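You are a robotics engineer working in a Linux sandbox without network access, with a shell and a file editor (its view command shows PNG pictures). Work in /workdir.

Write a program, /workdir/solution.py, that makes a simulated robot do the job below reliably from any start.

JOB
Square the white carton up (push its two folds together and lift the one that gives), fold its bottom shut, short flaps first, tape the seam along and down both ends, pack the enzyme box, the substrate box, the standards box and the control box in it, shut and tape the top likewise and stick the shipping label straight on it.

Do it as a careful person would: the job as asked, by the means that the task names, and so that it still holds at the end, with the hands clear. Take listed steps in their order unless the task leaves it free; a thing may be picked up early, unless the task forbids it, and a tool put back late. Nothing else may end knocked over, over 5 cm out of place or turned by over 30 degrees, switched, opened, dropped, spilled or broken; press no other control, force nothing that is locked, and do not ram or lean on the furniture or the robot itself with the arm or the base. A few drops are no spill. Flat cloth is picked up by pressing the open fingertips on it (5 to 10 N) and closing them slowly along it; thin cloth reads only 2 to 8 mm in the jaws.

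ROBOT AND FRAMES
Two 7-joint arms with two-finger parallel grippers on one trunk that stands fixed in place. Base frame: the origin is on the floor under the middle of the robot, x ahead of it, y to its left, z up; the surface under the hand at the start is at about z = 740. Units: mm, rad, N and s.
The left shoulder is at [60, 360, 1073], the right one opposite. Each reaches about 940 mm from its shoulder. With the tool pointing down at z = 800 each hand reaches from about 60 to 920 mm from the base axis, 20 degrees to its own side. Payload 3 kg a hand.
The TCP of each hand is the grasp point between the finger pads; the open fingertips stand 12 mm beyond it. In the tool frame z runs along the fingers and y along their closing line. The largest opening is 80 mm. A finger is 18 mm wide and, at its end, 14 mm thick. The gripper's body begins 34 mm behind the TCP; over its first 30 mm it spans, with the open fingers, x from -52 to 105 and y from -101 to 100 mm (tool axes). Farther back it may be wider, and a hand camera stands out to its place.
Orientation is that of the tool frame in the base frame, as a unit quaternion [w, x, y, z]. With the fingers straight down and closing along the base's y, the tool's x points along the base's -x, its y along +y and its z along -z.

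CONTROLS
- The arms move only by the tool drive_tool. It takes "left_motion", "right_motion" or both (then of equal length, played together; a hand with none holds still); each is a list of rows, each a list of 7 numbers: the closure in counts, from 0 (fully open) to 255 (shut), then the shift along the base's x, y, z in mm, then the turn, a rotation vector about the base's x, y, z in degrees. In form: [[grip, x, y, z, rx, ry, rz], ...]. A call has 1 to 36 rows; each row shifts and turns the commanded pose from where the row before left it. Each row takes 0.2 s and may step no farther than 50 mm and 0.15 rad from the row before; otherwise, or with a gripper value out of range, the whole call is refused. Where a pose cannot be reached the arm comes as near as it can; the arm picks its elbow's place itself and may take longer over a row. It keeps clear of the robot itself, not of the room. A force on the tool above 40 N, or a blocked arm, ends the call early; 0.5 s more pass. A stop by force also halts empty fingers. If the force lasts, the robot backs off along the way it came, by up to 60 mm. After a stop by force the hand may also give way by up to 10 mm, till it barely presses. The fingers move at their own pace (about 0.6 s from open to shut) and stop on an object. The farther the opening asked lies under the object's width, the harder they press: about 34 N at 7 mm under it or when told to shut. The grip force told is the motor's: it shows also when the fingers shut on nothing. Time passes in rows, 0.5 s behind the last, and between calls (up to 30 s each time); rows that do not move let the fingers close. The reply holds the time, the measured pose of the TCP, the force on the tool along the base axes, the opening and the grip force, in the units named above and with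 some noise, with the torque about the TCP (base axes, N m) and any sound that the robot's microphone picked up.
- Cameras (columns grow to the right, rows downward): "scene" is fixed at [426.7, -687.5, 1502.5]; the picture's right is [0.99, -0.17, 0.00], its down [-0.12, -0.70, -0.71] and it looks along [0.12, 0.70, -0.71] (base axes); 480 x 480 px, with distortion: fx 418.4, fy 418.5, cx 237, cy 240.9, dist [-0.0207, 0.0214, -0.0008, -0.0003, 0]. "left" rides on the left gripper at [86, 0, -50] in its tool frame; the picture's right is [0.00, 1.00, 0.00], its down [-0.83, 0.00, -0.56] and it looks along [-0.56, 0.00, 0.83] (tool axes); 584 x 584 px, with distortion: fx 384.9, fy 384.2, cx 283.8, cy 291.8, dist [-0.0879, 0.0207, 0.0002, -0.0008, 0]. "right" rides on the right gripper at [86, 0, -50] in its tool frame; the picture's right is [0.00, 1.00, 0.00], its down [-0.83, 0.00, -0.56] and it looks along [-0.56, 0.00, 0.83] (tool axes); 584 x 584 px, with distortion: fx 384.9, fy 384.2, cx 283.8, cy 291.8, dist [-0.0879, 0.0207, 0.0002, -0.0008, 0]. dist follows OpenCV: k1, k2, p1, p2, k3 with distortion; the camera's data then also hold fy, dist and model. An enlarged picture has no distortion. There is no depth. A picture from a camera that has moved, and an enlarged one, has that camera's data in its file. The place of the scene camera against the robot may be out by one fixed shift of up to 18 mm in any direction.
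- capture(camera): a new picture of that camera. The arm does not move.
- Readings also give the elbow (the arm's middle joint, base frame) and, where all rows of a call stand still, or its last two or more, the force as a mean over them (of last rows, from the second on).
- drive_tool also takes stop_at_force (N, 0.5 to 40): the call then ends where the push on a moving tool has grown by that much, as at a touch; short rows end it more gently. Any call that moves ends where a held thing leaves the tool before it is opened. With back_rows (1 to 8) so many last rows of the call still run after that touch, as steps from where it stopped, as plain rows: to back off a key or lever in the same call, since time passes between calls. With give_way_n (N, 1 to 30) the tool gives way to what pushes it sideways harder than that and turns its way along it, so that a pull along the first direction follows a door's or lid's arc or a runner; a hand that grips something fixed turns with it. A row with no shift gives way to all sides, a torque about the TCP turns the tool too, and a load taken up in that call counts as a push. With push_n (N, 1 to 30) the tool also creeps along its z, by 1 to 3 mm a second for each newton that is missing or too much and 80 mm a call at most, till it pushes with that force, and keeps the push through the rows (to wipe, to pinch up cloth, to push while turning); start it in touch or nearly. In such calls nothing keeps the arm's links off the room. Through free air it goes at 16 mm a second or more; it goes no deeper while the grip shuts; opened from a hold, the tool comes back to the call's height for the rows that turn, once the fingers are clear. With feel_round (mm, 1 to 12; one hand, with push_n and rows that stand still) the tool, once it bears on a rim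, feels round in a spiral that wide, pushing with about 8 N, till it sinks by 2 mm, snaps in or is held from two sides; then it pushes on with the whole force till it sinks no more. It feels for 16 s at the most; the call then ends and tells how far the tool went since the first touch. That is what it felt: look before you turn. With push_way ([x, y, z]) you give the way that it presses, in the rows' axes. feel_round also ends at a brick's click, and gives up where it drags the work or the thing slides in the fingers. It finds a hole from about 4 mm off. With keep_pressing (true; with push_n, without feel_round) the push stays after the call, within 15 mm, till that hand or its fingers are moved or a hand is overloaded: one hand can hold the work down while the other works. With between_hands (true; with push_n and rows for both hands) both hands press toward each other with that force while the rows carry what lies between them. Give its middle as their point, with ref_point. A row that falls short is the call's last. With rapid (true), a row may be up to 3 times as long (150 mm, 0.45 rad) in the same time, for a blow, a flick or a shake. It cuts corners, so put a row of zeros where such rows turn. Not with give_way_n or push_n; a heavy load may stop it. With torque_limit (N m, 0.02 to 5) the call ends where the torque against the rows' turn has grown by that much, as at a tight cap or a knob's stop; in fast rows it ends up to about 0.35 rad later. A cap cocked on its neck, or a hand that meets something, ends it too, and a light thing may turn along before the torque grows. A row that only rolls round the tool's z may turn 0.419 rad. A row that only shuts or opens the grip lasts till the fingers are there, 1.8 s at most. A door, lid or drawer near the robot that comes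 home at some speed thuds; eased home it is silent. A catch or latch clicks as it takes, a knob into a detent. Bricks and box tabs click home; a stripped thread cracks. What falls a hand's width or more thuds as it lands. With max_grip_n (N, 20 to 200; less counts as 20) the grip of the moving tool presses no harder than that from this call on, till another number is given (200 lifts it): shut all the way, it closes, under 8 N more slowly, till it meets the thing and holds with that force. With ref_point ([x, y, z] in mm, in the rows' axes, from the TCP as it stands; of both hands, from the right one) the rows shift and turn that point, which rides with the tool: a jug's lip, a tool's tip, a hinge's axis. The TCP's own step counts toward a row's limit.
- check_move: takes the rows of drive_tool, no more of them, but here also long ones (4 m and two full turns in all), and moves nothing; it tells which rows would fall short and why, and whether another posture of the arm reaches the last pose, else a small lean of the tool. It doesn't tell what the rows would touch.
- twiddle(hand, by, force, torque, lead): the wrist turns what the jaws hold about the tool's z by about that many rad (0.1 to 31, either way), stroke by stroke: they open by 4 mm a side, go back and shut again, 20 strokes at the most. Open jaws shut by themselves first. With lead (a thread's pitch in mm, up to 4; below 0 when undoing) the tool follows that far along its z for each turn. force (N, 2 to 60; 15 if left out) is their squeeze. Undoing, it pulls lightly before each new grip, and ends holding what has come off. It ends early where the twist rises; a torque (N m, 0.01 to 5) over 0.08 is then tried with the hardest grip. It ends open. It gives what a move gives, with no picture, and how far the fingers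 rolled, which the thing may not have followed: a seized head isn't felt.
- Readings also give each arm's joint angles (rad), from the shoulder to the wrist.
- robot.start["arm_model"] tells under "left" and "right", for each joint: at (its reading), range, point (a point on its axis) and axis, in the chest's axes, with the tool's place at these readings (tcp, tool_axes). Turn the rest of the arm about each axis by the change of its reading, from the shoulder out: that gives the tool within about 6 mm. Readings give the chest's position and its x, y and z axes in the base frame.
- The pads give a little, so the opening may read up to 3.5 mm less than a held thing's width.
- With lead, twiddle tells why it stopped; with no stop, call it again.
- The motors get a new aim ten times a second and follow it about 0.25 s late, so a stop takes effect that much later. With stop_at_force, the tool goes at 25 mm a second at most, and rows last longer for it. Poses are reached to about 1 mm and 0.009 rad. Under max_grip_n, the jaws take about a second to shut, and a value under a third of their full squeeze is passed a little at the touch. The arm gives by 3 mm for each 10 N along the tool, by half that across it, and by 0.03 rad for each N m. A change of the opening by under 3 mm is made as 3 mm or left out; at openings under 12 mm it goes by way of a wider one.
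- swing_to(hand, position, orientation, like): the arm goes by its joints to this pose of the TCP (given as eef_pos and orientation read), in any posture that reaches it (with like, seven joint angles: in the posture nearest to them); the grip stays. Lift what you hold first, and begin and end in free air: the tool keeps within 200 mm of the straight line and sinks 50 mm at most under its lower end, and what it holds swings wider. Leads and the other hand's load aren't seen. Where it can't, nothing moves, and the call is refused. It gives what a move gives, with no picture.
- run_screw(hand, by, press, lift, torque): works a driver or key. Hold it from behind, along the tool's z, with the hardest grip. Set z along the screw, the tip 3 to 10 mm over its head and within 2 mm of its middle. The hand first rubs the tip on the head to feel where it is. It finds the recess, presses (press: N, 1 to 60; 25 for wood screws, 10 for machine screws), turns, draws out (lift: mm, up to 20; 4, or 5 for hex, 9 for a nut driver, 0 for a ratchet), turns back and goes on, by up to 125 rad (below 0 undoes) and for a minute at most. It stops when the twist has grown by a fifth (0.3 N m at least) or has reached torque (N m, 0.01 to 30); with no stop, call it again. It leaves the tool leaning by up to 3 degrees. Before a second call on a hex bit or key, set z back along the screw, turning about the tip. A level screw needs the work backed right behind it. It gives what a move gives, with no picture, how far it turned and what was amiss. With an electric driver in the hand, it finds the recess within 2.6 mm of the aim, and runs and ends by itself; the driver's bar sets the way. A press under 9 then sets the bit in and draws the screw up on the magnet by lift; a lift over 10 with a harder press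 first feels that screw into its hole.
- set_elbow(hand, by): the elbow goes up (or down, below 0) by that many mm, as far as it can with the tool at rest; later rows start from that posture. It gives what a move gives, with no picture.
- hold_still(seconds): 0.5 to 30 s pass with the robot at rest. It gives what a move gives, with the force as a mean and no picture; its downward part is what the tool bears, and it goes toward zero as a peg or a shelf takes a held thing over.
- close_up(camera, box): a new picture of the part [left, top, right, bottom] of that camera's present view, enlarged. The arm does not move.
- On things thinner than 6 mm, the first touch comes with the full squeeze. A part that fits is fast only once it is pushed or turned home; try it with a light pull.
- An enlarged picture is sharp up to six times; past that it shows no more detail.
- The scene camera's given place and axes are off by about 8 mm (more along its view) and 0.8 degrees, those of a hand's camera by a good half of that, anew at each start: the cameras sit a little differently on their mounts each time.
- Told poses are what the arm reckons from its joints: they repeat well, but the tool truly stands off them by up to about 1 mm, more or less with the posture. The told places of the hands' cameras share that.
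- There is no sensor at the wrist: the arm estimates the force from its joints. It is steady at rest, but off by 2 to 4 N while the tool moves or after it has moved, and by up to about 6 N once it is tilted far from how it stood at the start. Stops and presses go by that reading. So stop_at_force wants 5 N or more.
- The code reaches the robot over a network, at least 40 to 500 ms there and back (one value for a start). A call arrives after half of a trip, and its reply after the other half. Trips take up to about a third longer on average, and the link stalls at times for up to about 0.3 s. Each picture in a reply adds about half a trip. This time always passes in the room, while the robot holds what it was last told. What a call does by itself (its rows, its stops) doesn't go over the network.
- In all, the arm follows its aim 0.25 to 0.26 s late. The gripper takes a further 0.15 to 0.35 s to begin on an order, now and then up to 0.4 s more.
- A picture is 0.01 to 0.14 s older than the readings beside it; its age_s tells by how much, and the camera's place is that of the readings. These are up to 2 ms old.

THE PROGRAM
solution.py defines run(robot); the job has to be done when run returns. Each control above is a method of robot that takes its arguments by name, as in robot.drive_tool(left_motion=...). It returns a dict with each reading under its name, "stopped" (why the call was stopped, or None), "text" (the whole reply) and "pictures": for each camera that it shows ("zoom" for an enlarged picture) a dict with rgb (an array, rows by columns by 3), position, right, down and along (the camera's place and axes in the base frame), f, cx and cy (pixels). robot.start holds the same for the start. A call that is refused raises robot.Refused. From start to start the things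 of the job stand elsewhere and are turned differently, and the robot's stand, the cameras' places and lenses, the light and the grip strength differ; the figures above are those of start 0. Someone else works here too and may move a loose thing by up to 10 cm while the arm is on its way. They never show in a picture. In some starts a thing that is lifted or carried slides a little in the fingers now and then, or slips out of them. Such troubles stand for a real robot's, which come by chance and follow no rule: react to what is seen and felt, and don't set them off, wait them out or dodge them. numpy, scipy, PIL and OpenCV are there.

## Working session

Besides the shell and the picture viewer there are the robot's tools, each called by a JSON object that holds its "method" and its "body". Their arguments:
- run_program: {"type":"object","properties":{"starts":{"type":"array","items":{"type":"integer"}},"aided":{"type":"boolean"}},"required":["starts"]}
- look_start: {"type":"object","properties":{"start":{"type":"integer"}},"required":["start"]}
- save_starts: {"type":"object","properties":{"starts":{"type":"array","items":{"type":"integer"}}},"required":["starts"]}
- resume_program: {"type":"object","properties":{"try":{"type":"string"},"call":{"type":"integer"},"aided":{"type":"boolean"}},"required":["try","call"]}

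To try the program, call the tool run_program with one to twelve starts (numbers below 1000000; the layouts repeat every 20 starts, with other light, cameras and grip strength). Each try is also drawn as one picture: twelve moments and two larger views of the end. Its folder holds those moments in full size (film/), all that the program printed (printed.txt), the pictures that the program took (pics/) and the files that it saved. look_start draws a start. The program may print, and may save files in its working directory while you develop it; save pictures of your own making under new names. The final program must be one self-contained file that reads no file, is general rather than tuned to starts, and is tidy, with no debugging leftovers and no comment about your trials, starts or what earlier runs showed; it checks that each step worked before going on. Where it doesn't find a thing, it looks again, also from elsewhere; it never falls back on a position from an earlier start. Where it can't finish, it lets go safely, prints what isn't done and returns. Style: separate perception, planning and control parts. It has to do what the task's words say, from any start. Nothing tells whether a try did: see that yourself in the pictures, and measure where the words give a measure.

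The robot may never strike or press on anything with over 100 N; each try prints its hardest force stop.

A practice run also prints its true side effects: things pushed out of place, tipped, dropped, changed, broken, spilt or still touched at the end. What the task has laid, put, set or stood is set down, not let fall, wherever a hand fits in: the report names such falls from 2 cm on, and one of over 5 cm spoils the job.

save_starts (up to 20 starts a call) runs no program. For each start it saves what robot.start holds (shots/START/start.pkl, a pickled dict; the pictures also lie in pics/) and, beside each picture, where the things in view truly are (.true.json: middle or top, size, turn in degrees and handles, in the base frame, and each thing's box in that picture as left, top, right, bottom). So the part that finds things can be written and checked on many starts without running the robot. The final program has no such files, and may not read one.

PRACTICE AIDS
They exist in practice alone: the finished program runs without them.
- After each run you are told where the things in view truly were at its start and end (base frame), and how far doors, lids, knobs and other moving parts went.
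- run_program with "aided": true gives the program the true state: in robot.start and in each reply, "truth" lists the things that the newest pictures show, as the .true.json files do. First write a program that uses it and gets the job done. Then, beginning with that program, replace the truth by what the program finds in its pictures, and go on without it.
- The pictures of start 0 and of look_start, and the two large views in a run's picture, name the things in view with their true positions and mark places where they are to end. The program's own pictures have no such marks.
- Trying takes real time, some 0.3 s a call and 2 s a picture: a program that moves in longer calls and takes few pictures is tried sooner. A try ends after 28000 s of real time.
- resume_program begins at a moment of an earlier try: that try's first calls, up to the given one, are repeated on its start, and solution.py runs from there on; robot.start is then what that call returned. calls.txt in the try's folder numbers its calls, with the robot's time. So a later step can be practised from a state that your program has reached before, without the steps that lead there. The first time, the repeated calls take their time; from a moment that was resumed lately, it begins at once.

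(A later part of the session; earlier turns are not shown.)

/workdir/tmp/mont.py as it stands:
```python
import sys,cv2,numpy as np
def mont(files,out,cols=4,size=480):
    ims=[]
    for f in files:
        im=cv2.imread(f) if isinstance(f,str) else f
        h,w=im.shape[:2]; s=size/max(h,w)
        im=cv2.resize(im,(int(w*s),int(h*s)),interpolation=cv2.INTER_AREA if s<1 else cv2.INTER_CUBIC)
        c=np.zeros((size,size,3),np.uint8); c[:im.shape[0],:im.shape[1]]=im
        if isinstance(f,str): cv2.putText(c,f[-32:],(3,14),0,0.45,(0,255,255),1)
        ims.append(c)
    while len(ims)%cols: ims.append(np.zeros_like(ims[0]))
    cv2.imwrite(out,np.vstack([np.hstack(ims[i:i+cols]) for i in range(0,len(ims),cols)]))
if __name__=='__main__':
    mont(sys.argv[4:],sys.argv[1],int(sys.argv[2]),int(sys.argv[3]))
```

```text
truly, at the end (base frame, mm): white carton middle [590.0, 373.0, 876.0], turned -180.0 degrees; white carton inside top [590.0, 287.0, 921.0], turned -180.0 degrees; standards box middle [502.0, 647.0, 757.0], turned -80.0 degrees; shipping label middle [662.0, -315.0, 815.0], turned -112.0 degrees; blue tape gun middle [978.0, 31.0, 769.0], turned 122.0 degrees; leaflet middle [1142.0, 108.0, 873.0], turned -63.0 degrees; white carton left wall middle [708.0, 287.0, 876.0], turned to 87.7 degrees (shut 90.0, open 0.0); white carton left bottom flap middle [665.0, 288.0, 922.0], turned to 91.1 degrees (shut 90.0, open 0.0); white carton back wall middle [584.0, 200.0, 876.0], turned to 92.3 degrees (shut 90.0, open 0.0); white carton back bottom flap middle [583.0, 235.0, 953.0], turned to 53.4 degrees (shut 90.0, open 0.0); white carton back top flap middle [584.0, 199.0, 783.0], turned to -0.8 degrees (shut 90.0, open 0.0); label feeder middle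 [686.0, -325.0, 777.0], turned -112.0 degrees; white carton front bottom flap middle [590.0, 339.0, 953.0], turned to 53.0 degrees (shut 90.0, open 0.0); white carton right bottom flap middle [508.0, 285.0, 923.0], turned to 90.2 degrees (shut 90.0, open 0.0)
truly, parts that move: white carton back wall turns from 90 (shut) to 0 (open) degrees: 178 at the start, 45 to 178 on the way, 92.3 at the end; white carton back bottom flap turns from 90 (shut) to 0 (open) degrees: 0 at the start, -85.7 to 90.3 on the way, 53.4 at the end; white carton right bottom flap turns from 90 (shut) to 0 (open) degrees: -0 at the start, -0 to 151.5 on the way, 90.2 at the end; white carton left bottom flap turns from 90 (shut) to 0 (open) degrees: 0 at the start, 0 to 152.9 on the way, 91.1 at the end; white carton back top flap turns from 90 (shut) to 0 (open) degrees: 0 at the start, -0.9 to 3.2 on the way, -0.8 at the end; white carton right top flap turns from 90 (shut) to 0 (open) degrees: -0 at the start, -0 to -0 on the way, 0 at the end; white carton front bottom flap turns from 90 (shut) to 0 (open) degrees: 0 at the start, -86.6 to 90.3 on the way, 53 at the end; white carton left wall turns from 90 (shut) to 0 (open) degrees: 2 at the start, 2 to 135 on the way, 87.7 at the end
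AGAIN tape1 165 drop -0.16 [ 598. -147. 1001.].
104 524,-66,-176roll 663,-43,-2plat 645,-133,-3plat
AGAIN tape1 303 drop 0.84 [ 761.   29. 1147.].
62 977,30,122plat
AGAIN tape1 378 the left hand fell 14 mm short.
19 977,30,122plat
AGAIN tape1 408 the left hand fell 13 mm short.
19 977,29,122plat
AGAIN tape1 437 the left hand fell 11 mm short.
19 977,29,122plat
AGAIN tape1 466 the left hand fell 12 mm short.
19 977,29,122plat
AGAIN tape1 495 the left hand fell 12 mm short.
19 977,29,122plat
AGAIN tape1 525 the left hand fell 10 mm short.
FAILED tape1

start 3: the program ran to its end; ended at 2043 s after 857 calls; force stops 1, the hardest at 40 N; side effects: kit carton back bottom is still touched; kit carton front bottom is still touched; picture: runs/091_start3/film.png
truly, at the start (base frame, mm): white carton middle [470.0, 62.0, 742.0], turned -87.0 degrees; enzyme box middle [389.0, 265.0, 758.0], turned 73.0 degrees; white carton inside top [426.0, 60.0, 828.0], turned -87.0 degrees; substrate box middle [482.0, 383.0, 759.0], turned -27.0 degrees; standards box middle [707.0, 86.0, 757.0], turned 11.0 degrees; control box middle [572.0, 250.0, 756.0], turned -13.0 degrees; shipping label middle [405.0, -495.0, 815.0], turned -89.0 degrees; white carton back top flap middle [572.0, -103.0, 752.0], turned to 0.0 degrees (shut 90.0, open 0.0); white carton back wall middle [478.0, -107.0, 752.0], turned to 178.0 degrees (shut 90.0, open 0.0); white carton right wall middle [480.0, -143.0, 745.0], turned to 2.0 degrees (shut 90.0, open 0.0); white carton front top flap middle [564.0, 67.0, 742.0], turned to 0.0 degrees (shut 90.0, open 0.0); white carton back bottom flap middle [385.0, -112.0, 752.0], turned to 0.0 degrees (shut 90.0, open 0.0); white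 carton right bottom flap middle [390.0, -147.0, 745.0], turned to -0.0 degrees (shut 90.0, open 0.0); blue tape gun middle [567.0, -292.0, 769.0], turned 1.0 degrees; white carton left top flap middle [559.0, 102.0, 749.0], turned to 0.0 degrees (shut 90.0, open 0.0); white carton left wall middle [469.0, 97.0, 749.0], turned to 2.0 degrees (shut 90.0, open 0.0)
truly, at the end (base frame, mm): white carton middle [522.0, 147.0, 876.0], turned -180.0 degrees; white carton inside top [522.0, 61.0, 921.0], turned -180.0 degrees; substrate box middle [465.0, 495.0, 759.0], turned 100.0 degrees; standards box middle [632.0, 494.0, 757.0], turned 99.0 degrees; control box middle [550.0, 495.0, 756.0], turned 100.0 degrees; shipping label middle [405.0, -495.0, 815.0], turned -89.0 degrees; white carton right bottom flap middle [440.0, 59.0, 923.0], turned to 90.4 degrees (shut 90.0, open 0.0); white carton back bottom flap middle [516.0, 17.0, 927.0], turned to 90.3 degrees (shut 90.0, open 0.0); white carton right wall middle [397.0, 60.0, 876.0], turned to 87.7 degrees (shut 90.0, open 0.0); white carton front bottom flap middle [522.0, 104.0, 927.0], turned to 90.3 degrees (shut 90.0, open 0.0); white carton back wall middle [516.0, -26.0, 876.0], turned to 92.3 degrees (shut 90.0, open 0.0); white carton left bottom flap middle [597.0, 62.0, 921.0], turned to 92.3 degrees (shut 90.0, open 0.0); white carton right top flap middle [397.0, 60.0, 786.0], turned to 0.0 degrees (shut 90.0, open 0.0); white carton back top flap middle [516.0, -25.0, 783.0], turned to 1.3 degrees (shut 90.0, open 0.0); white carton front top flap middle [522.0, 147.0, 783.0], turned to 0.4 degrees (shut 90.0, open 0.0); white carton left wall middle [641.0, 61.0, 876.0], turned to 87.7 degrees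 (shut 90.0, open 0.0)
truly, parts that move: white carton back top flap turns from 90 (shut) to 0 (open) degrees: 0 at the start, -0.6 to 3.2 on the way, 1.3 at the end; white carton back wall turns from 90 (shut) to 0 (open) degrees: 178 at the start, 45 to 178 on the way, 92.3 at the end; white carton right wall turns from 90 (shut) to 0 (open) degrees: 2 at the start, 2 to 135 on the way, 87.7 at the end; white carton front top flap turns from 90 (shut) to 0 (open) degrees: 0 at the start, -0.2 to 2.1 on the way, 0.4 at the end; white carton back bottom flap turns from 90 (shut) to 0 (open) degrees: 0 at the start, -86.3 to 90.3 on the way, 90.3 at the end; white carton right bottom flap turns from 90 (shut) to 0 (open) degrees: -0 at the start, -0 to 149.8 on the way, 90.4 at the end; white carton left top flap turns from 90 (shut) to 0 (open) degrees: 0 at the start, 0 to 0 on the way, -0 at the end; white carton left wall turns from 90 (shut) to 0 (open) degrees: 2 at the start, 2 to 135 on the way, 87.7 at the end
AGAIN tape1 160 drop 0.48 [ 654. -266. 1165.].
60 736,-322,-158hub
AGAIN tape1 231 row 8 (right hand): force at 40 N
98 737,-320,-158hub 558,-341,173hub 290,-216,-179hub
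AGAIN tape1 339 drive_tool was refused: row 1 steps farther than a row can
  off 373 tape1 find_gun {'y': 5.8}
  off 419 tape1 find_gun {'x': 6.6, 'y': -12.6, 'yaw': -3.8}
82 282,-249,-161roll
AGAIN tape1 432 drive_tool was refused: row 1 steps farther than a row can
  off 466 tape1 find_gun {'y': -11.0}
  off 488 tape1 find_gun {'y': -16.6}
  off 532 tape1 find_gun {'y': -10.7}
  off 553 tape1 find_gun {'y': -16.7}
  off 574 tape1 find_gun {'y': -15.1, 'yaw': 2.7}
  off 595 tape1 find_gun {'y': -12.1}
166 273,-206,-177roll 276,-268,-175roll 270,-204,-174tape 276,-266,-172roll 267,-207,-170tape
AGAIN tape1 609 row 30 (right hand): the held thing left the tool
  off 643 tape1 find_gun {'x': -6.1, 'y': -14.4, 'yaw': 4.5}
48 277,-217,145roll
AGAIN tape1 668 the tape gun isn't to be seen.
  off 724 tape1 find_gun {'y': -5.3}
59 280,-211,130tape
AGAIN tape1 737 row 33 (right hand): the held thing left the tool
85 575,-290,-171roll 530,-307,-46plat 566,-292,1plat
  off 841 tape1 find_carton {'x': -3.6}
AGAIN tape1 854 drop 0.03 [ 531. -310.  979.].
FAILED tape1

start 4: the program ran to its end; ended at 2033 s after 785 calls; force stops 1, the hardest at 43 N; side effects: kit carton back bottom is still touched; kit carton front bottom is still touched; picture: runs/091_start4/film.png
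truly, at the start (base frame, mm): white carton middle [498.0, 67.0, 742.0], turned -58.0 degrees; enzyme box middle [524.0, 280.0, 758.0], turned -177.0 degrees; white carton inside top [460.0, 43.0, 828.0], turned -58.0 degrees; substrate box middle [614.0, 419.0, 759.0], turned -13.0 degrees; standards box middle [633.0, 258.0, 757.0], turned -44.0 degrees; control box middle [717.0, 142.0, 756.0], turned -50.0 degrees; shipping label middle [687.0, -484.0, 815.0], turned -112.0 degrees; white carton left top flap middle [556.0, 144.0, 749.0], turned to 0.0 degrees (shut 90.0, open 0.0); white carton back wall middle [588.0, -78.0, 752.0], turned to 178.0 degrees (shut 90.0, open 0.0); white carton front top flap middle [578.0, 116.0, 742.0], turned to 0.0 degrees (shut 90.0, open 0.0); blue tape gun middle [590.0, -286.0, 769.0], turned 7.0 degrees; white carton right top flap middle [683.0, -60.0, 745.0], turned to -0.0 degrees (shut 90.0, open 0.0); white carton back top flap middle [667.0, -28.0, 752.0], turned to 0.0 degrees (shut 90.0, open 0.0); white carton left wall middle [480.0, 97.0, 749.0], turned to 2.0 degrees (shut 90.0, open 0.0); white carton right bottom flap middle [530.0, -155.0, 745.0], turned to -0.0 degrees (shut 90.0, open 0.0); white carton back bottom flap middle [508.0, -127.0, 752.0], turned to 0.0 degrees (shut 90.0, open 0.0)
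truly, at the end (base frame, mm): white carton middle [524.0, 147.0, 876.0], turned -180.0 degrees; shipping label middle [687.0, -484.0, 815.0], turned -112.0 degrees; white carton right bottom flap middle [442.0, 58.0, 923.0], turned to 90.0 degrees (shut 90.0, open 0.0); blue tape gun middle [592.0, -289.0, 769.0], turned 6.0 degrees; white carton right wall middle [399.0, 60.0, 876.0], turned to 87.7 degrees (shut 90.0, open 0.0); white carton back bottom flap middle [518.0, 17.0, 928.0], turned to 88.6 degrees (shut 90.0, open 0.0); white carton front bottom flap middle [524.0, 104.0, 928.0], turned to 88.8 degrees (shut 90.0, open 0.0); white carton back wall middle [518.0, -26.0, 876.0], turned to 92.3 degrees (shut 90.0, open 0.0); white carton left bottom flap middle [600.0, 63.0, 923.0], turned to 90.2 degrees (shut 90.0, open 0.0); white carton right top flap middle [399.0, 60.0, 787.0], turned to 0.0 degrees (shut 90.0, open 0.0); white carton back top flap middle [518.0, -25.0, 783.0], turned to 1.9 degrees (shut 90.0, open 0.0); white carton front top flap middle [524.0, 148.0, 783.0], turned to -0.3 degrees (shut 90.0, open 0.0); label feeder middle [711.0, -493.0, 777.0], turned -112.0 degrees
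truly, parts that move: white carton left top flap turns from 90 (shut) to 0 (open) degrees: 0 at the start, 0 to 1.6 on the way, 1.6 at the end; white carton back wall turns from 90 (shut) to 0 (open) degrees: 178 at the start, 45 to 178 on the way, 92.3 at the end; white carton front top flap turns from 90 (shut) to 0 (open) degrees: 0 at the start, -0.6 to 3 on the way, -0.3 at the end; white carton right top flap turns from 90 (shut) to 0 (open) degrees: -0 at the start, -0 to -0 on the way, 0 at the end; white carton back top flap turns from 90 (shut) to 0 (open) degrees: 0 at the start, -1 to 3.6 on the way, 1.9 at the end; white carton left wall turns from 90 (shut) to 0 (open) degrees: 2 at the start, 2 to 135 on the way, 87.7 at the end; white carton right bottom flap turns from 90 (shut) to 0 (open) degrees: -0 at the start, -0 to 150.6 on the way, 90 at the end; white carton back bottom flap turns from 90 (shut) to 0 (open) degrees: 0 at the start, -86.2 to 90.3 on the way, 88.6 at the end
AGAIN park 45 the standards box isn't in the fingers.
AGAIN tape1 178 drop 1.03 [ 705.   54. 1139.].
  off 212 tape1 find_gun {'x': 168.4, 'y': 40.6, 'yaw': -53.3}
  off 215 tape1 find_gun {'x': 168.4, 'y': 40.1, 'yaw': -53.7}
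101 891,108,-154plat 549,-163,-158plat
AGAIN tape1 291 drive_tool was refused: row 1 steps farther than a row can
54 596,-228,13plat 591,-286,8plat
AGAIN tape1 372 row 13 (right hand): the held thing left the tool
72 545,-273,-11plat 591,-288,7plat
AGAIN tape1 476 drop 0.1 [ 571. -309. 1013.].
102 520,-250,161roll 617,-193,13plat 591,-288,7plat
AGAIN tape1 611 drop 0.17 [ 590. -309. 1053.].
49 610,-396,-151hub
AGAIN tape1 671 row 19 (right hand): force at 43 N
79 606,-251,-73roll 602,-186,4plat 591,-287,7plat
AGAIN tape1 783 test over.
FAILED tape1

start 5: the program ran to its end; ended at 1180 s after 414 calls; force stops 5, the hardest at 40 N; side effects: ship label feed is still touched; picture: runs/091_start5/film.png
truly, at the start (base frame, mm): white carton middle [469.0, 129.0, 742.0], turned -109.0 degrees; enzyme box middle [680.0, 248.0, 758.0], turned -166.0 degrees; white carton inside top [427.0, 143.0, 828.0], turned -109.0 degrees; substrate box middle [379.0, 399.0, 759.0], turned -33.0 degrees; standards box middle [643.0, -21.0, 757.0], turned 25.0 degrees; control box middle [550.0, 324.0, 756.0], turned 160.0 degrees; white carton back top flap middle [502.0, -62.0, 752.0], turned to 0.0 degrees (shut 90.0, open 0.0); white carton back wall middle [414.0, -32.0, 752.0], turned to 178.0 degrees (shut 90.0, open 0.0); blue tape gun middle [436.0, -294.0, 769.0], turned 8.0 degrees; white carton right bottom flap middle [317.0, -36.0, 745.0], turned to -0.0 degrees (shut 90.0, open 0.0); white carton back bottom flap middle [325.0, -1.0, 752.0], turned to 0.0 degrees (shut 90.0, open 0.0); white carton front top flap middle [558.0, 98.0, 742.0], turned to 0.0 degrees (shut 90.0, open 0.0); white carton left top flap middle [565.0, 133.0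, 749.0], turned to 0.0 degrees (shut 90.0, open 0.0); white carton left wall middle [480.0, 162.0, 749.0], turned to 2.0 degrees (shut 90.0, open 0.0); white carton left bottom flap middle [395.0, 191.0, 749.0], turned to 0.0 degrees (shut 90.0, open 0.0); leaflet middle [838.0, -44.0, 873.0], turned -88.0 degrees
truly, at the end (base frame, mm): white carton middle [490.0, 197.0, 876.0], turned -180.0 degrees; enzyme box middle [633.0, 497.0, 758.0], turned -80.0 degrees; white carton inside top [490.0, 110.0, 921.0], turned -180.0 degrees; substrate box middle [381.0, 496.0, 759.0], turned 100.0 degrees; standards box middle [463.0, 497.0, 757.0], turned 100.0 degrees; control box middle [546.0, 496.0, 756.0], turned -79.0 degrees; shipping label middle [451.0, -493.0, 815.0], turned -65.0 degrees; label feeder middle [475.0, -482.0, 777.0], turned -65.0 degrees; blue tape gun middle [354.0, -290.0, 789.0], turned 161.0 degrees; white carton front bottom flap middle [490.0, 162.0, 953.0], turned to 53.2 degrees (shut 90.0, open 0.0); white carton back top flap middle [486.0, 22.0, 783.0], turned to -0.7 degrees (shut 90.0, open 0.0); white carton right bottom flap middle [409.0, 108.0, 923.0], turned to 90.5 degrees (shut 90.0, open 0.0); white carton left bottom flap middle [567.0, 111.0, 922.0], turned to 91.5 degrees (shut 90.0, open 0.0); white carton back wall middle [486.0, 23.0, 876.0], turned to 91.6 degrees (shut 90.0, open 0.0); white carton front top flap middle [490.0, 195.0, 783.0], turned to 2.1 degrees (shut 90.0, open 0.0); white carton back bottom flap middle [486.0, 58.0, 953.0], turned to 53.4 degrees (shut 90.0, open 0.0)
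truly, parts that move: white carton back top flap turns from 90 (shut) to 0 (open) degrees: 0 at the start, -0.9 to 3 on the way, -0.7 at the end; white carton back wall turns from 90 (shut) to 0 (open) degrees: 178 at the start, 45 to 178 on the way, 91.6 at the end; white carton right bottom flap turns from 90 (shut) to 0 (open) degrees: -0 at the start, -0 to 150.9 on the way, 90.5 at the end; white carton back bottom flap turns from 90 (shut) to 0 (open) degrees: 0 at the start, -86.6 to 90.3 on the way, 53.4 at the end; white carton front top flap turns from 90 (shut) to 0 (open) degrees: 0 at the start, 0 to 2.4 on the way, 2.1 at the end; white carton left top flap turns from 90 (shut) to 0 (open) degrees: 0 at the start, 0 to 0 on the way, -0 at the end; white carton left wall turns from 90 (shut) to 0 (open) degrees: 2 at the start, 2 to 135 on the way, 88.4 at the end; white carton left bottom flap turns from 90 (shut) to 0 (open) degrees: 0 at the start, 0 to 153.1 on the way, 91.5 at the end
AGAIN short1 114 swing_to was refused: it found no way there
AGAIN tape1 171 drop -0.22 [ 393. -317.  980.].
45 361,-261,163roll
AGAIN tape1 227 row 7 (right hand): the force on the tool changed by as much as was asked
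19 363,-262,161roll
AGAIN tape1 257 row 7 (right hand): force at 40 N
20 362,-262,161roll
AGAIN tape1 288 row 3 (right hand): the force on the tool changed by as much as was asked
21 362,-262,161roll
AGAIN tape1 320 row 7 (right hand): force at 40 N
19 363,-262,161roll
AGAIN tape1 350 row 7 (right hand): force at 40 N
21 362,-262,161roll
AGAIN tape1 382 row 7 (right hand): force at 40 N
19 362,-262,161roll
AGAIN tape1 412 row 7 (right hand): force at 40 N
FAILED tape1

start 6: the program ran to its end; ended at 1275 s after 575 calls; force stops 0; side effects: none; picture: runs/091_start6/film.png
truly, at the start (base frame, mm): white carton middle [500.0, 198.0, 742.0], turned -77.0 degrees; enzyme box middle [595.0, 534.0, 758.0], turned 47.0 degrees; white carton inside top [456.0, 188.0, 828.0], turned -77.0 degrees; substrate box middle [492.0, 524.0, 759.0], turned -122.0 degrees; standards box middle [395.0, 387.0, 757.0], turned 135.0 degrees; control box middle [741.0, 443.0, 756.0], turned -145.0 degrees; shipping label middle [635.0, -341.0, 815.0], turned -66.0 degrees; white carton back top flap middle [630.0, 54.0, 752.0], turned to 0.0 degrees (shut 90.0, open 0.0); white carton back wall middle [539.0, 33.0, 752.0], turned to 178.0 degrees (shut 90.0, open 0.0); blue tape gun middle [540.0, -142.0, 769.0], turned -6.0 degrees; white carton back bottom flap middle [448.0, 11.0, 752.0], turned to 0.0 degrees (shut 90.0, open 0.0); leaflet middle [863.0, 109.0, 873.0], turned -100.0 degrees; white carton front top flap middle [591.0, 220.0, 742.0], turned to 0.0 degrees (shut 90.0, open 0.0); white carton left bottom flap middle [404.0, 211.0, 749.0], turned to 0.0 degrees (shut 90.0, open 0.0); white carton left top flap middle [579.0, 253.0,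 749.0], turned to 0.0 degrees (shut 90.0, open 0.0); white carton left wall middle [492.0, 232.0, 749.0], turned to 2.0 degrees (shut 90.0, open 0.0)
truly, at the end (base frame, mm): white carton middle [496.0, 292.0, 876.0], turned -180.0 degrees; enzyme box middle [632.0, 649.0, 758.0], turned 100.0 degrees; white carton inside top [497.0, 205.0, 921.0], turned -180.0 degrees; substrate box middle [464.0, 649.0, 759.0], turned -80.0 degrees; standards box middle [380.0, 650.0, 757.0], turned -80.0 degrees; control box middle [548.0, 649.0, 756.0], turned -80.0 degrees; shipping label middle [635.0, -341.0, 815.0], turned -66.0 degrees; white carton front bottom flap middle [497.0, 258.0, 953.0], turned to 53.1 degrees (shut 90.0, open 0.0); white carton right bottom flap middle [415.0, 203.0, 923.0], turned to 89.7 degrees (shut 90.0, open 0.0); white carton left bottom flap middle [572.0, 207.0, 922.0], turned to 91.4 degrees (shut 90.0, open 0.0); white carton back bottom flap middle [491.0, 153.0, 953.0], turned to 53.4 degrees (shut 90.0, open 0.0); white carton right wall middle [372.0, 204.0, 876.0], turned to 87.7 degrees (shut 90.0, open 0.0); white carton front top flap middle [496.0, 290.0, 783.0], turned to 2.2 degrees (shut 90.0, open 0.0); white carton left wall middle [616.0, 206.0, 876.0], turned to 87.7 degrees (shut 90.0, open 0.0); label feeder middle [659.0, -330.0, 777.0], turned -66.0 degrees; white carton back wall middle [491.0, 118.0, 876.0], turned to 92.3 degrees (shut 90.0, open 0.0)
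truly, parts that move: white carton back top flap turns from 90 (shut) to 0 (open) degrees: 0 at the start, -0.8 to 2.9 on the way, -0.8 at the end; white carton back wall turns from 90 (shut) to 0 (open) degrees: 178 at the start, 45 to 178 on the way, 92.3 at the end; white carton back bottom flap turns from 90 (shut) to 0 (open) degrees: 0 at the start, -86.3 to 90.3 on the way, 53.4 at the end; white carton front top flap turns from 90 (shut) to 0 (open) degrees: 0 at the start, -0.1 to 2.4 on the way, 2.2 at the end; white carton left bottom flap turns from 90 (shut) to 0 (open) degrees: 0 at the start, 0 to 153 on the way, 91.4 at the end; white carton left top flap turns from 90 (shut) to 0 (open) degrees: 0 at the start, 0 to 0 on the way, -0 at the end; white carton left wall turns from 90 (shut) to 0 (open) degrees: 2 at the start, 2 to 135 on the way, 87.7 at the end; white carton front bottom flap turns from 90 (shut) to 0 (open) degrees: 0 at the start, -86.1 to 90.3 on the way, 53.1 at the end
AGAIN tape1 168 row 12 (right hand): the held thing left the tool
64
AGAIN tape1 243 the tape gun isn't to be seen.
45
AGAIN tape1 298 the tape gun isn't to be seen.
45
AGAIN tape1 353 the tape gun isn't to be seen.
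44
AGAIN tape1 409 the tape gun isn't to be seen.
44
AGAIN tape1 464 the tape gun isn't to be seen.
45
AGAIN tape1 519 the tape gun isn't to be seen.
45
AGAIN tape1 574 the tape gun isn't to be seen.
FAILED tape1

start 7: the program ran to its end; ended at 2208 s after 827 calls; force stops 0; side effects: carton leaflet on the floor; picture: runs/091_start7/film.png
truly, at the start (base frame, mm): white carton middle [389.0, 288.0, 742.0], turned -55.0 degrees; enzyme box middle [615.0, 343.0, 758.0], turned 159.0 degrees; white carton inside top [352.0, 263.0, 828.0], turned -55.0 degrees; substrate box middle [471.0, 537.0, 759.0], turned -115.0 degrees; standards box middle [368.0, 502.0, 757.0], turned -23.0 degrees; control box middle [667.0, 467.0, 756.0], turned -80.0 degrees; shipping label middle [435.0, -408.0, 815.0], turned -112.0 degrees; white carton back bottom flap middle [410.0, 95.0, 752.0], turned to 0.0 degrees (shut 90.0, open 0.0); white carton back wall middle [487.0, 150.0, 752.0], turned to 178.0 degrees (shut 90.0, open 0.0); blue tape gun middle [482.0, -205.0, 769.0], turned 6.0 degrees; white carton left top flap middle [442.0, 369.0, 749.0], turned to 0.0 degrees (shut 90.0, open 0.0); white carton back top flap middle [563.0, 204.0, 752.0], turned to 0.0 degrees (shut 90.0, open 0.0); white carton left wall middle [369.0, 317.0, 749.0], turned to 2.0 degrees (shut 90.0, open 0.0); white carton front top flap middle [465.0, 342.0, 742.0], turned to 0.0 degrees (shut 90.0, open 0.0); leaflet middle [809.0, 53.0, 873.0], turned -91.0 degrees; white carton front bottom flap middle [312.0, 234.0, 742.0], turned to 0.0 degrees (shut 90.0, open 0.0)
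truly, at the end (base frame, mm): white carton middle [467.0, 239.0, 876.0], turned -180.0 degrees; enzyme box middle [547.0, 595.0, 758.0], turned -80.0 degrees; white carton inside top [467.0, 152.0, 921.0], turned -180.0 degrees; substrate box middle [465.0, 596.0, 759.0], turned -80.0 degrees; standards box middle [380.0, 595.0, 757.0], turned 100.0 degrees; control box middle [632.0, 596.0, 756.0], turned -79.0 degrees; shipping label middle [435.0, -408.0, 815.0], turned -112.0 degrees; white carton front bottom flap middle [467.0, 204.0, 953.0], turned to 53.1 degrees (shut 90.0, open 0.0); label feeder middle [459.0, -418.0, 777.0], turned -112.0 degrees; white carton left bottom flap middle [543.0, 154.0, 923.0], turned to 90.3 degrees (shut 90.0, open 0.0); white carton right bottom flap middle [385.0, 150.0, 922.0], turned to 91.0 degrees (shut 90.0, open 0.0); white carton back bottom flap middle [461.0, 100.0, 953.0], turned to 53.4 degrees (shut 90.0, open 0.0); white carton front top flap middle [467.0, 237.0, 783.0], turned to 2.1 degrees (shut 90.0, open 0.0); white carton left wall middle [586.0, 152.0, 876.0], turned to 87.7 degrees (shut 90.0, open 0.0); white carton right wall middle [342.0, 151.0, 876.0], turned to 87.7 degrees (shut 90.0, open 0.0); white carton back wall middle [461.0, 65.0, 876.0], turned to 92.3 degrees (shut 90.0, open 0.0)
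truly, parts that move: white carton back bottom flap turns from 90 (shut) to 0 (open) degrees: 0 at the start, -86.7 to 90.3 on the way, 53.4 at the end; white carton back wall turns from 90 (shut) to 0 (open) degrees: 178 at the start, 45 to 178 on the way, 92.3 at the end; white carton left top flap turns from 90 (shut) to 0 (open) degrees: 0 at the start, -0.3 to 0 on the way, -0.3 at the end; white carton back top flap turns from 90 (shut) to 0 (open) degrees: 0 at the start, -0.9 to 2.9 on the way, -0.8 at the end; white carton left wall turns from 90 (shut) to 0 (open) degrees: 2 at the start, 2 to 135 on the way, 87.7 at the end; white carton front top flap turns from 90 (shut) to 0 (open) degrees: 0 at the start, -0.8 to 2.6 on the way, 2.1 at the end; white carton front bottom flap turns from 90 (shut) to 0 (open) degrees: 0 at the start, -86.7 to 90.3 on the way, 53.1 at the end; white carton right top flap turns from 90 (shut) to 0 (open) degrees: -0 at the start, -0 to 0.3 on the way, 0.2 at the end
AGAIN park 66 row 4 (left hand): the held thing left the tool
AGAIN tape1 189 drop 0.86 [ 639.  -18. 1146.].
  off 223 tape1 find_gun {'x': 7.2, 'y': 6.9}
  off 226 tape1 find_gun {'x': 5.9, 'y': 7.8}
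  off 256 tape1 find_gun {'x': 5.1, 'y': 7.5}
203 820,58,150tape 781,64,148tape 832,-20,112tape 736,-19,99hub
AGAIN tape1 404 drive_tool was refused: row 1 steps farther than a row can
82 728,126,95plat 542,16,172plat
AGAIN tape1 497 drive_tool was refused: row 1 steps farther than a row can
54 477,-143,-5plat 481,-206,5plat
AGAIN tape1 581 drop 0.78 [ 631.  -52. 1150.].
66
AGAIN tape1 660 the tape gun isn't to be seen.
44
AGAIN tape1 715 the tape gun isn't to be seen.
45
AGAIN tape1 770 the tape gun isn't to be seen.
44
AGAIN tape1 824 the tape gun isn't to be seen.
FAILED tape1

start 8: the program ran to its end; ended at 2057 s after 811 calls; force stops 0; side effects: kit carton back bottom is still touched; kit carton front bottom is still touched; picture: runs/091_start8/film.png
truly, at the start (base frame, mm): white carton middle [549.0, 169.0, 742.0], turned -88.0 degrees; enzyme box middle [541.0, 351.0, 758.0], turned 47.0 degrees; white carton inside top [504.0, 167.0, 828.0], turned -88.0 degrees; substrate box middle [496.0, 455.0, 759.0], turned 40.0 degrees; standards box middle [762.0, 315.0, 757.0], turned 15.0 degrees; control box middle [636.0, 380.0, 756.0], turned -39.0 degrees; shipping label middle [670.0, -355.0, 815.0], turned -88.0 degrees; white carton back wall middle [555.0, -1.0, 752.0], turned to 178.0 degrees (shut 90.0, open 0.0); white carton right wall middle [557.0, -36.0, 745.0], turned to 2.0 degrees (shut 90.0, open 0.0); white carton back bottom flap middle [462.0, -4.0, 752.0], turned to 0.0 degrees (shut 90.0, open 0.0); white carton back top flap middle [649.0, 3.0, 752.0], turned to 0.0 degrees (shut 90.0, open 0.0); white carton right bottom flap middle [467.0, -39.0, 745.0], turned to -0.0 degrees (shut 90.0, open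 0.0); white carton left wall middle [547.0, 204.0, 749.0], turned to 2.0 degrees (shut 90.0, open 0.0); white carton front bottom flap middle [455.0, 165.0, 742.0], turned to 0.0 degrees (shut 90.0, open 0.0); white carton front top flap middle [642.0, 173.0, 742.0], turned to 0.0 degrees (shut 90.0, open 0.0); blue tape gun middle [612.0, -184.0, 769.0], turned -6.0 degrees
truly, at the end (base frame, mm): white carton middle [543.0, 147.0, 876.0], turned -180.0 degrees; enzyme box middle [454.0, 594.0, 758.0], turned 100.0 degrees; white carton inside top [543.0, 61.0, 921.0], turned -180.0 degrees; substrate box middle [538.0, 595.0, 759.0], turned 100.0 degrees; standards box middle [707.0, 594.0, 757.0], turned 100.0 degrees; control box middle [623.0, 594.0, 756.0], turned 100.0 degrees; shipping label middle [670.0, -355.0, 815.0], turned -88.0 degrees; white carton right bottom flap middle [461.0, 59.0, 923.0], turned to 90.0 degrees (shut 90.0, open 0.0); blue tape gun middle [613.0, -188.0, 769.0], turned -6.0 degrees; white carton right wall middle [418.0, 60.0, 876.0], turned to 87.8 degrees (shut 90.0, open 0.0); white carton back bottom flap middle [537.0, 17.0, 927.0], turned to 90.3 degrees (shut 90.0, open 0.0); white carton front bottom flap middle [543.0, 104.0, 927.0], turned to 90.3 degrees (shut 90.0, open 0.0); white carton back wall middle [537.0, -26.0, 876.0], turned to 92.2 degrees (shut 90.0, open 0.0); white carton left bottom flap middle [619.0, 62.0, 923.0], turned to 90.2 degrees (shut 90.0, open 0.0); white carton right top flap middle [418.0, 60.0, 786.0], turned to 0.0 degrees (shut 90.0, open 0.0); white carton front top flap middle [543.0, 147.0, 783.0], turned to 0.2 degrees (shut 90.0, open 0.0)
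truly, parts that move: white carton back wall turns from 90 (shut) to 0 (open) degrees: 178 at the start, 45.2 to 178 on the way, 92.2 at the end; white carton right wall turns from 90 (shut) to 0 (open) degrees: 2 at the start, 2 to 134.8 on the way, 87.8 at the end; white carton back bottom flap turns from 90 (shut) to 0 (open) degrees: 0 at the start, -85.7 to 90.3 on the way, 90.3 at the end; white carton back top flap turns from 90 (shut) to 0 (open) degrees: 0 at the start, -0.8 to 3.3 on the way, 1.2 at the end; white carton right bottom flap turns from 90 (shut) to 0 (open) degrees: -0 at the start, -0 to 148.8 on the way, 90 at the end; white carton left wall turns from 90 (shut) to 0 (open) degrees: 2 at the start, 2 to 134.8 on the way, 87.8 at the end; white carton front bottom flap turns from 90 (shut) to 0 (open) degrees: 0 at the start, -85.7 to 90.3 on the way, 90.3 at the end; white carton front top flap turns from 90 (shut) to 0 (open) degrees: 0 at the start, -0.5 to 3.2 on the way, 0.2 at the end
AGAIN tape1 162 drop 0.94 [ 729.   21. 1142.].
  off 196 tape1 find_gun {'x': 134.0, 'y': -12.1, 'yaw': -84.7}
250 886,49,169tape 710,52,174tape 799,25,159roll 540,-61,159roll 617,-107,-14plat 612,-185,-6plat
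AGAIN tape1 446 drop 0.3 [ 643. -196. 1119.].
  off 480 tape1 find_gun {'x': 151.3, 'y': 143.4, 'yaw': -145.1}
146 812,-40,167plat 560,-48,178plat 611,-103,-6plat 613,-185,-7plat
AGAIN tape1 628 drop 0.19 [ 612. -196. 1060.].
146 776,-76,-170plat 557,-76,-173plat 609,-105,-6plat 613,-185,-7plat
AGAIN tape1 810 test over.
FAILED tape1

start 9: the program ran to its end; ended at 1372 s after 632 calls; force stops 0; side effects: kit carton back bottom is still touched; kit carton front bottom is still touched; picture: runs/091_start9/film.png
truly, at the start (base frame, mm): white carton middle [646.0, 157.0, 742.0], turned -67.0 degrees; enzyme box middle [451.0, 365.0, 758.0], turned -97.0 degrees; white carton inside top [605.0, 140.0, 828.0], turned -67.0 degrees; substrate box middle [609.0, 388.0, 759.0], turned -102.0 degrees; standards box middle [735.0, 458.0, 757.0], turned 29.0 degrees; control box middle [833.0, 395.0, 756.0], turned 38.0 degrees; shipping label middle [749.0, -435.0, 815.0], turned -99.0 degrees; blue tape gun middle [655.0, -243.0, 769.0], turned 6.0 degrees; white carton back bottom flap middle [626.0, -36.0, 752.0], turned to 0.0 degrees (shut 90.0, open 0.0); white carton back wall middle [712.0, 1.0, 752.0], turned to 178.0 degrees (shut 90.0, open 0.0); white carton left bottom flap middle [550.0, 155.0, 749.0], turned to 0.0 degrees (shut 90.0, open 0.0); white carton back top flap middle [799.0, 37.0, 752.0], turned to 0.0 degrees (shut 90.0, open 0.0); white carton left wall middle [633.0, 190.0, 749.0], turned to 2.0 degrees (shut 90.0, open 0.0); white carton front bottom flap middle [560.0, 121.0, 742.0], turned to 0.0 degrees (shut 90.0, open 0.0); white carton left top flap middle [716.0, 225.0, 749.0], turned to 0.0 degrees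 (shut 90.0, open 0.0); leaflet middle [1004.0, -15.0, 873.0], turned -91.0 degrees
truly, at the end (base frame, mm): white carton middle [542.0, 148.0, 876.0], turned -180.0 degrees; enzyme box middle [451.0, 546.0, 758.0], turned -80.0 degrees; white carton inside top [542.0, 61.0, 921.0], turned -180.0 degrees; substrate box middle [534.0, 546.0, 759.0], turned -80.0 degrees; standards box middle [702.0, 547.0, 757.0], turned 100.0 degrees; control box middle [618.0, 546.0, 756.0], turned 99.0 degrees; shipping label middle [749.0, -435.0, 815.0], turned -99.0 degrees; white carton right bottom flap middle [460.0, 59.0, 922.0], turned to 91.0 degrees (shut 90.0, open 0.0); blue tape gun middle [656.0, -247.0, 769.0], turned 5.0 degrees; white carton right wall middle [417.0, 61.0, 876.0], turned to 87.7 degrees (shut 90.0, open 0.0); white carton back bottom flap middle [536.0, 18.0, 927.0], turned to 90.3 degrees (shut 90.0, open 0.0); white carton front bottom flap middle [542.0, 105.0, 927.0], turned to 90.3 degrees (shut 90.0, open 0.0); white carton back wall middle [536.0, -26.0, 876.0], turned to 92.3 degrees (shut 90.0, open 0.0); white carton left bottom flap middle [618.0, 63.0, 923.0], turned to 90.2 degrees (shut 90.0, open 0.0); white carton right top flap middle [417.0, 61.0, 786.0], turned to 0.0 degrees (shut 90.0, open 0.0); white carton front top flap middle [542.0, 148.0, 783.0], turned to 0.3 degrees (shut 90.0, open 0.0)
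truly, parts that move: white carton back bottom flap turns from 90 (shut) to 0 (open) degrees: 0 at the start, -86.1 to 90.3 on the way, 90.3 at the end; white carton back wall turns from 90 (shut) to 0 (open) degrees: 178 at the start, 45 to 178 on the way, 92.3 at the end; white carton left bottom flap turns from 90 (shut) to 0 (open) degrees: 0 at the start, 0 to 152 on the way, 90.2 at the end; white carton back top flap turns from 90 (shut) to 0 (open) degrees: 0 at the start, -0.7 to 3.5 on the way, 1.2 at the end; white carton left wall turns from 90 (shut) to 0 (open) degrees: 2 at the start, 2 to 135 on the way, 87.8 at the end; white carton front bottom flap turns from 90 (shut) to 0 (open) degrees: 0 at the start, -86.1 to 90.3 on the way, 90.3 at the end; white carton left top flap turns from 90 (shut) to 0 (open) degrees: 0 at the start, 0 to 0 on the way, -0 at the end; white carton front top flap turns from 90 (shut) to 0 (open) degrees: 0 at the start, -0.4 to 3.6 on the way, 0.3 at the end
AGAIN tape1 177 drop 0.0 [ 613. -264.  965.].
104 610,-224,174roll 670,-143,1plat 656,-242,5plat
AGAIN tape1 314 drop -0.23 [ 612. -264.  993.].
100 522,-157,150plat 652,-162,6plat 656,-245,6plat
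AGAIN tape1 448 drop 0.19 [ 637. -264. 1060.].
149 844,-130,149plat 545,-128,150plat 651,-161,6plat 655,-242,6plat
AGAIN tape1 631 test over.
FAILED tape1

start 10: the program ran to its end; ended at 1504 s after 634 calls; force stops 0; side effects: ship label is still touched; picture: runs/091_start10/film.png
truly, at the start (base frame, mm): enzyme box middle [416.0, 236.0, 758.0], turned -26.0 degrees; white carton inside top [561.0, 123.0, 828.0], turned -123.0 degrees; substrate box middle [618.0, 333.0, 759.0], turned 88.0 degrees; standards box middle [430.0, 455.0, 757.0], turned 113.0 degrees; control box middle [763.0, 227.0, 756.0], turned -139.0 degrees; shipping label middle [659.0, -445.0, 815.0], turned -92.0 degrees; white carton back top flap middle [583.0, -95.0, 752.0], turned to 0.0 degrees (shut 90.0, open 0.0); blue tape gun middle [606.0, -280.0, 769.0], turned -8.0 degrees; white carton back wall middle [505.0, -43.0, 752.0], turned to 178.0 degrees (shut 90.0, open 0.0); white carton left bottom flap middle [542.0, 178.0, 749.0], turned to 0.0 degrees (shut 90.0, open 0.0); white carton front bottom flap middle [520.0, 150.0, 742.0], turned to 0.0 degrees (shut 90.0, open 0.0); white carton front top flap middle [677.0, 47.0, 742.0], turned to 0.0 degrees (shut 90.0, open 0.0); white carton left top flap middle [693.0, 79.0, 749.0], turned to 0.0 degrees (shut 90.0, open 0.0); white carton back bottom flap middle [427.0, 8.0, 752.0], turned to 0.0 degrees (shut 90.0, open 0.0); white carton left wall middle [618.0, 128.0, 749.0], turned to 2.0 degrees (shut 90.0, open 0.0); label feeder middle [685.0, -445.0, 777.0], turned -92.0 degrees
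truly, at the end (base frame, mm): white carton middle [523.0, 196.0, 876.0], turned 180.0 degrees; enzyme box middle [486.0, 548.0, 758.0], turned 100.0 degrees; white carton inside top [523.0, 109.0, 921.0], turned 180.0 degrees; shipping label middle [659.0, -445.0, 815.0], turned -92.0 degrees; label feeder middle [685.0, -445.0, 777.0], turned -92.0 degrees; blue tape gun middle [531.0, -275.0, 789.0], turned 160.0 degrees; white carton front bottom flap middle [523.0, 161.0, 953.0], turned to 53.2 degrees (shut 90.0, open 0.0); white carton right bottom flap middle [441.0, 108.0, 923.0], turned to 89.9 degrees (shut 90.0, open 0.0); white carton left bottom flap middle [598.0, 110.0, 923.0], turned to 89.8 degrees (shut 90.0, open 0.0); white carton back wall middle [516.0, 22.0, 876.0], turned to 92.3 degrees (shut 90.0, open 0.0); white carton front top flap middle [523.0, 194.0, 783.0], turned to 2.1 degrees (shut 90.0, open 0.0); white carton right wall middle [398.0, 110.0, 876.0], turned to 87.7 degrees (shut 90.0, open 0.0); white carton back bottom flap middle [516.0, 57.0, 953.0], turned to 53.4 degrees (shut 90.0, open 0.0); white carton left wall middle [641.0, 108.0, 876.0], turned to 87.7 degrees (shut 90.0, open 0.0); white carton right top flap middle [398.0, 110.0, 787.0], turned to 0.0 degrees (shut 90.0, open 0.0)
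truly, parts that move: white carton back top flap turns from 90 (shut) to 0 (open) degrees: 0 at the start, -0.7 to 3.2 on the way, -0.4 at the end; white carton back wall turns from 90 (shut) to 0 (open) degrees: 178 at the start, 45 to 178 on the way, 92.3 at the end; white carton left bottom flap turns from 90 (shut) to 0 (open) degrees: 0 at the start, 0 to 150.5 on the way, 89.8 at the end; white carton front bottom flap turns from 90 (shut) to 0 (open) degrees: 0 at the start, -86.4 to 90.3 on the way, 53.2 at the end; white carton front top flap turns from 90 (shut) to 0 (open) degrees: 0 at the start, -0.3 to 3.3 on the way, 2.1 at the end; white carton left top flap turns from 90 (shut) to 0 (open) degrees: 0 at the start, 0 to 0 on the way, -0 at the end; white carton back bottom flap turns from 90 (shut) to 0 (open) degrees: 0 at the start, -85.7 to 90.3 on the way, 53.4 at the end; white carton left wall turns from 90 (shut) to 0 (open) degrees: 2 at the start, 2 to 135 on the way, 87.7 at the end
AGAIN tape1 161 drop -0.07 [ 560. -291.  993.].
101 433,-185,-161plat 606,-201,-9plat 607,-282,-8plat
AGAIN tape1 295 drop 0.41 [ 648. -284. 1169.].
101 647,-209,-163plat 602,-200,-8plat 607,-281,-8plat
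AGAIN tape1 430 drop 0.21 [ 604. -291. 1070.].
  off 446 tape1 find_gun {'x': 5.3, 'yaw': 10.9}
67 746,-246,171roll 747,-248,161tape 542,-248,161roll
AGAIN tape1 509 row 7 (right hand): the force on the tool changed by as much as was asked
21 542,-248,161roll
AGAIN tape1 541 row 7 (right hand): the force on the tool changed by as much as was asked
19 542,-248,161roll
AGAIN tape1 571 row 7 (right hand): the force on the tool changed by as much as was asked
20 541,-248,161roll
AGAIN tape1 602 row 3 (right hand): the force on the tool changed by as much as was asked
20 542,-248,161roll
AGAIN tape1 633 row 3 (right hand): the force on the tool changed by as much as was asked
FAILED tape1

start 11: the program ran to its end; ended at 1578 s after 669 calls; force stops 0; side effects: kit carton back bottom is still touched; kit carton front bottom is still touched; picture: runs/091_start11/film.png
truly, at the start (base frame, mm): white carton middle [497.0, 91.0, 742.0], turned -73.0 degrees; enzyme box middle [717.0, 404.0, 758.0], turned -110.0 degrees; white carton inside top [454.0, 77.0, 828.0], turned -73.0 degrees; substrate box middle [519.0, 287.0, 759.0], turned -109.0 degrees; standards box middle [783.0, 32.0, 757.0], turned 63.0 degrees; control box middle [619.0, 346.0, 756.0], turned -110.0 degrees; shipping label middle [518.0, -415.0, 815.0], turned -84.0 degrees; blue tape gun middle [554.0, -256.0, 769.0], turned -1.0 degrees; white carton left top flap middle [573.0, 151.0, 749.0], turned to 0.0 degrees (shut 90.0, open 0.0); white carton left wall middle [487.0, 124.0, 749.0], turned to 2.0 degrees (shut 90.0, open 0.0); white carton front top flap middle [587.0, 118.0, 742.0], turned to 0.0 degrees (shut 90.0, open 0.0); white carton back wall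 middle [547.0, -72.0, 752.0], turned to 178.0 degrees (shut 90.0, open 0.0); white carton back top flap middle [637.0, -44.0, 752.0], turned to 0.0 degrees (shut 90.0, open 0.0); white carton left bottom flap middle [401.0, 97.0, 749.0], turned to 0.0 degrees (shut 90.0, open 0.0); white carton back bottom flap middle [458.0, -99.0, 752.0], turned to 0.0 degrees (shut 90.0, open 0.0); label feeder middle [544.0, -412.0, 777.0], turned -84.0 degrees
truly, at the end (base frame, mm): white carton middle [523.0, 147.0, 876.0], turned -180.0 degrees; enzyme box middle [654.0, 545.0, 758.0], turned -80.0 degrees; white carton inside top [524.0, 60.0, 921.0], turned -180.0 degrees; substrate box middle [486.0, 545.0, 759.0], turned -80.0 degrees; standards box middle [403.0, 545.0, 757.0], turned 100.0 degrees; control box middle [570.0, 544.0, 756.0], turned -80.0 degrees; shipping label middle [518.0, -415.0, 815.0], turned -84.0 degrees; white carton right bottom flap middle [442.0, 58.0, 923.0], turned to 90.4 degrees (shut 90.0, open 0.0); blue tape gun middle [555.0, -259.0, 769.0], turned -2.0 degrees; white carton back bottom flap middle [517.0, 17.0, 929.0], turned to 88.0 degrees (shut 90.0, open 0.0); white carton right wall middle [398.0, 59.0, 876.0], turned to 87.7 degrees (shut 90.0, open 0.0); white carton front bottom flap middle [523.0, 104.0, 928.0], turned to 88.2 degrees (shut 90.0, open 0.0); white carton back wall middle [518.0, -27.0, 876.0], turned to 92.3 degrees (shut 90.0, open 0.0); label feeder middle [544.0, -412.0, 777.0], turned -84.0 degrees; white carton left bottom flap middle [599.0, 62.0, 923.0], turned to 90.0 degrees (shut 90.0, open 0.0); white carton right top flap middle [398.0, 60.0, 787.0], turned to 0.0 degrees (shut 90.0, open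 0.0)
truly, parts that move: white carton left top flap turns from 90 (shut) to 0 (open) degrees: 0 at the start, 0 to 0 on the way, -0 at the end; white carton left wall turns from 90 (shut) to 0 (open) degrees: 2 at the start, 2 to 135 on the way, 87.8 at the end; white carton front top flap turns from 90 (shut) to 0 (open) degrees: 0 at the start, -0.6 to 2.2 on the way, 0.3 at the end; white carton back wall turns from 90 (shut) to 0 (open) degrees: 178 at the start, 45 to 178 on the way, 92.3 at the end; white carton back top flap turns from 90 (shut) to 0 (open) degrees: 0 at the start, -0.9 to 3.4 on the way, 1.3 at the end; white carton left bottom flap turns from 90 (shut) to 0 (open) degrees: 0 at the start, 0 to 151 on the way, 90 at the end; white carton back bottom flap turns from 90 (shut) to 0 (open) degrees: 0 at the start, -86.5 to 90.4 on the way, 88 at the end; white carton front bottom flap turns from 90 (shut) to 0 (open) degrees: 0 at the start, -86 to 90.4 on the way, 88.2 at the end
AGAIN tape1 174 drop 0.58 [ 658. -179. 1160.].
148 781,-108,-149roll 570,-122,-149roll 565,-172,4plat 553,-260,-1plat
AGAIN tape1 353 drop 0.74 [ 677.  -91. 1152.].
144 756,-40,-160roll 541,-137,-159roll 559,-162,0plat 553,-259,-1plat
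AGAIN tape1 531 drop -0.06 [ 507. -273.  990.].
103 436,-207,-177roll 569,-158,-4plat 553,-259,-1plat
AGAIN tape1 668 test over.
FAILED tape1
```

```bash
cd /workdir/runs; s(){ ls 091_start$1/pics/*_scene.png | awk -F/ '{print $3+0, $0}' | sort -n | sed -n "$2p" | cut -d' ' -f2; }; python3 /workdir/tmp/mont.py /workdir/tmp/m1.jpg 4 400 $(s 0 4) $(s 1 6) $(s 5 4) $(s 10 5) $(s 2 4) $(s 3 3) $(s 3 4) $(s 6 2) $(s 7 3) $(s 7 4) $(s 7 6) $(s 1 4); cd ..; for a in "0 485 493" "1 600 609" "5 220 228" "10 500 510" "6 160 170" "3 225 232" "3 270 340"; do set -- $a; ./q 091_start$1 $2 $3 | grep -v "gun \|carton"; done
```

```text
  STOP 492 row 7 (right hand) [ 481.  432. 1080.] [ 660. -268.  781.]
  492  r[ 0 -2  2]w59.8q0.6,0.7,-0.5,2.0,0.6,0.6,-3.1 
  STOP 608 row 6 (right hand) [ 481.  432. 1079.] [ 772. -308.  853.]
  608  r[-1  0 -1]w59.7q0.1,0.8,-0.1,1.5,0.1,0.8,-2.5 
  STOP 227 row 7 (right hand) [ 480.  432. 1081.] [ 476. -333.  780.]
  227  r[0 1 2]w60.0q0.4,0.3,-0.3,2.6,0.4,0.2,-3.0 
  STOP 509 row 7 (right hand) [ 480.  433. 1080.] [ 654. -320.  781.]
  509  r[-2  1  4]w59.8q0.6,0.7,-0.5,2.0,0.6,0.6,-3.1 
  166 gripped r[1 1 4]w23.2q0.8,0.5,-0.4,2.2,0.4,0.9,0.3 
  167 raised r[-1  0 -8]w21.8q0.1,0.5,-0.2,2.4,1.7,2.0,0.3 
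  heard 168 thud
  STOP 168 row 12 (right hand) [421.  87. 945.] [ 635.  -98. 1162.]
  168  r[-2  0 -3]w0.0q0.2,0.3,-0.1,2.0,1.9,1.8,0.8 
  STOP 231 row 8 (right hand) [ 481.  432. 1079.] [ 698. -326.  813.]
  231  r[-2 -1  3]w50.1q0.0,0.6,0.0,2.1,-0.1,0.0,0.1 
  285 relay r[-3 -1  2]w21.8q0.3,0.7,-0.3,1.9,0.3,0.6,-0.1 
  289 relaid r[-3 -2  0]w22.0q-1.1,0.8,1.1,2.6,-1.7,0.7,1.5 
  335 relay r[-1  0  1]w21.8q0.0,0.3,0.2,2.7,-0.5,0.1,0.7 
  short 337 right 338 [1.47, -1.61, -0.74, 3.03, -0.75, 1.68, 1.37]
  short 339 right 245 [1.46, -1.61, -0.74, 3.03, -0.74, 1.69, 1.37]
  339  r[-2  0  1]w69.7q1.5,-1.6,-0.7,3.0,-0.7,1.7,1.4 
```

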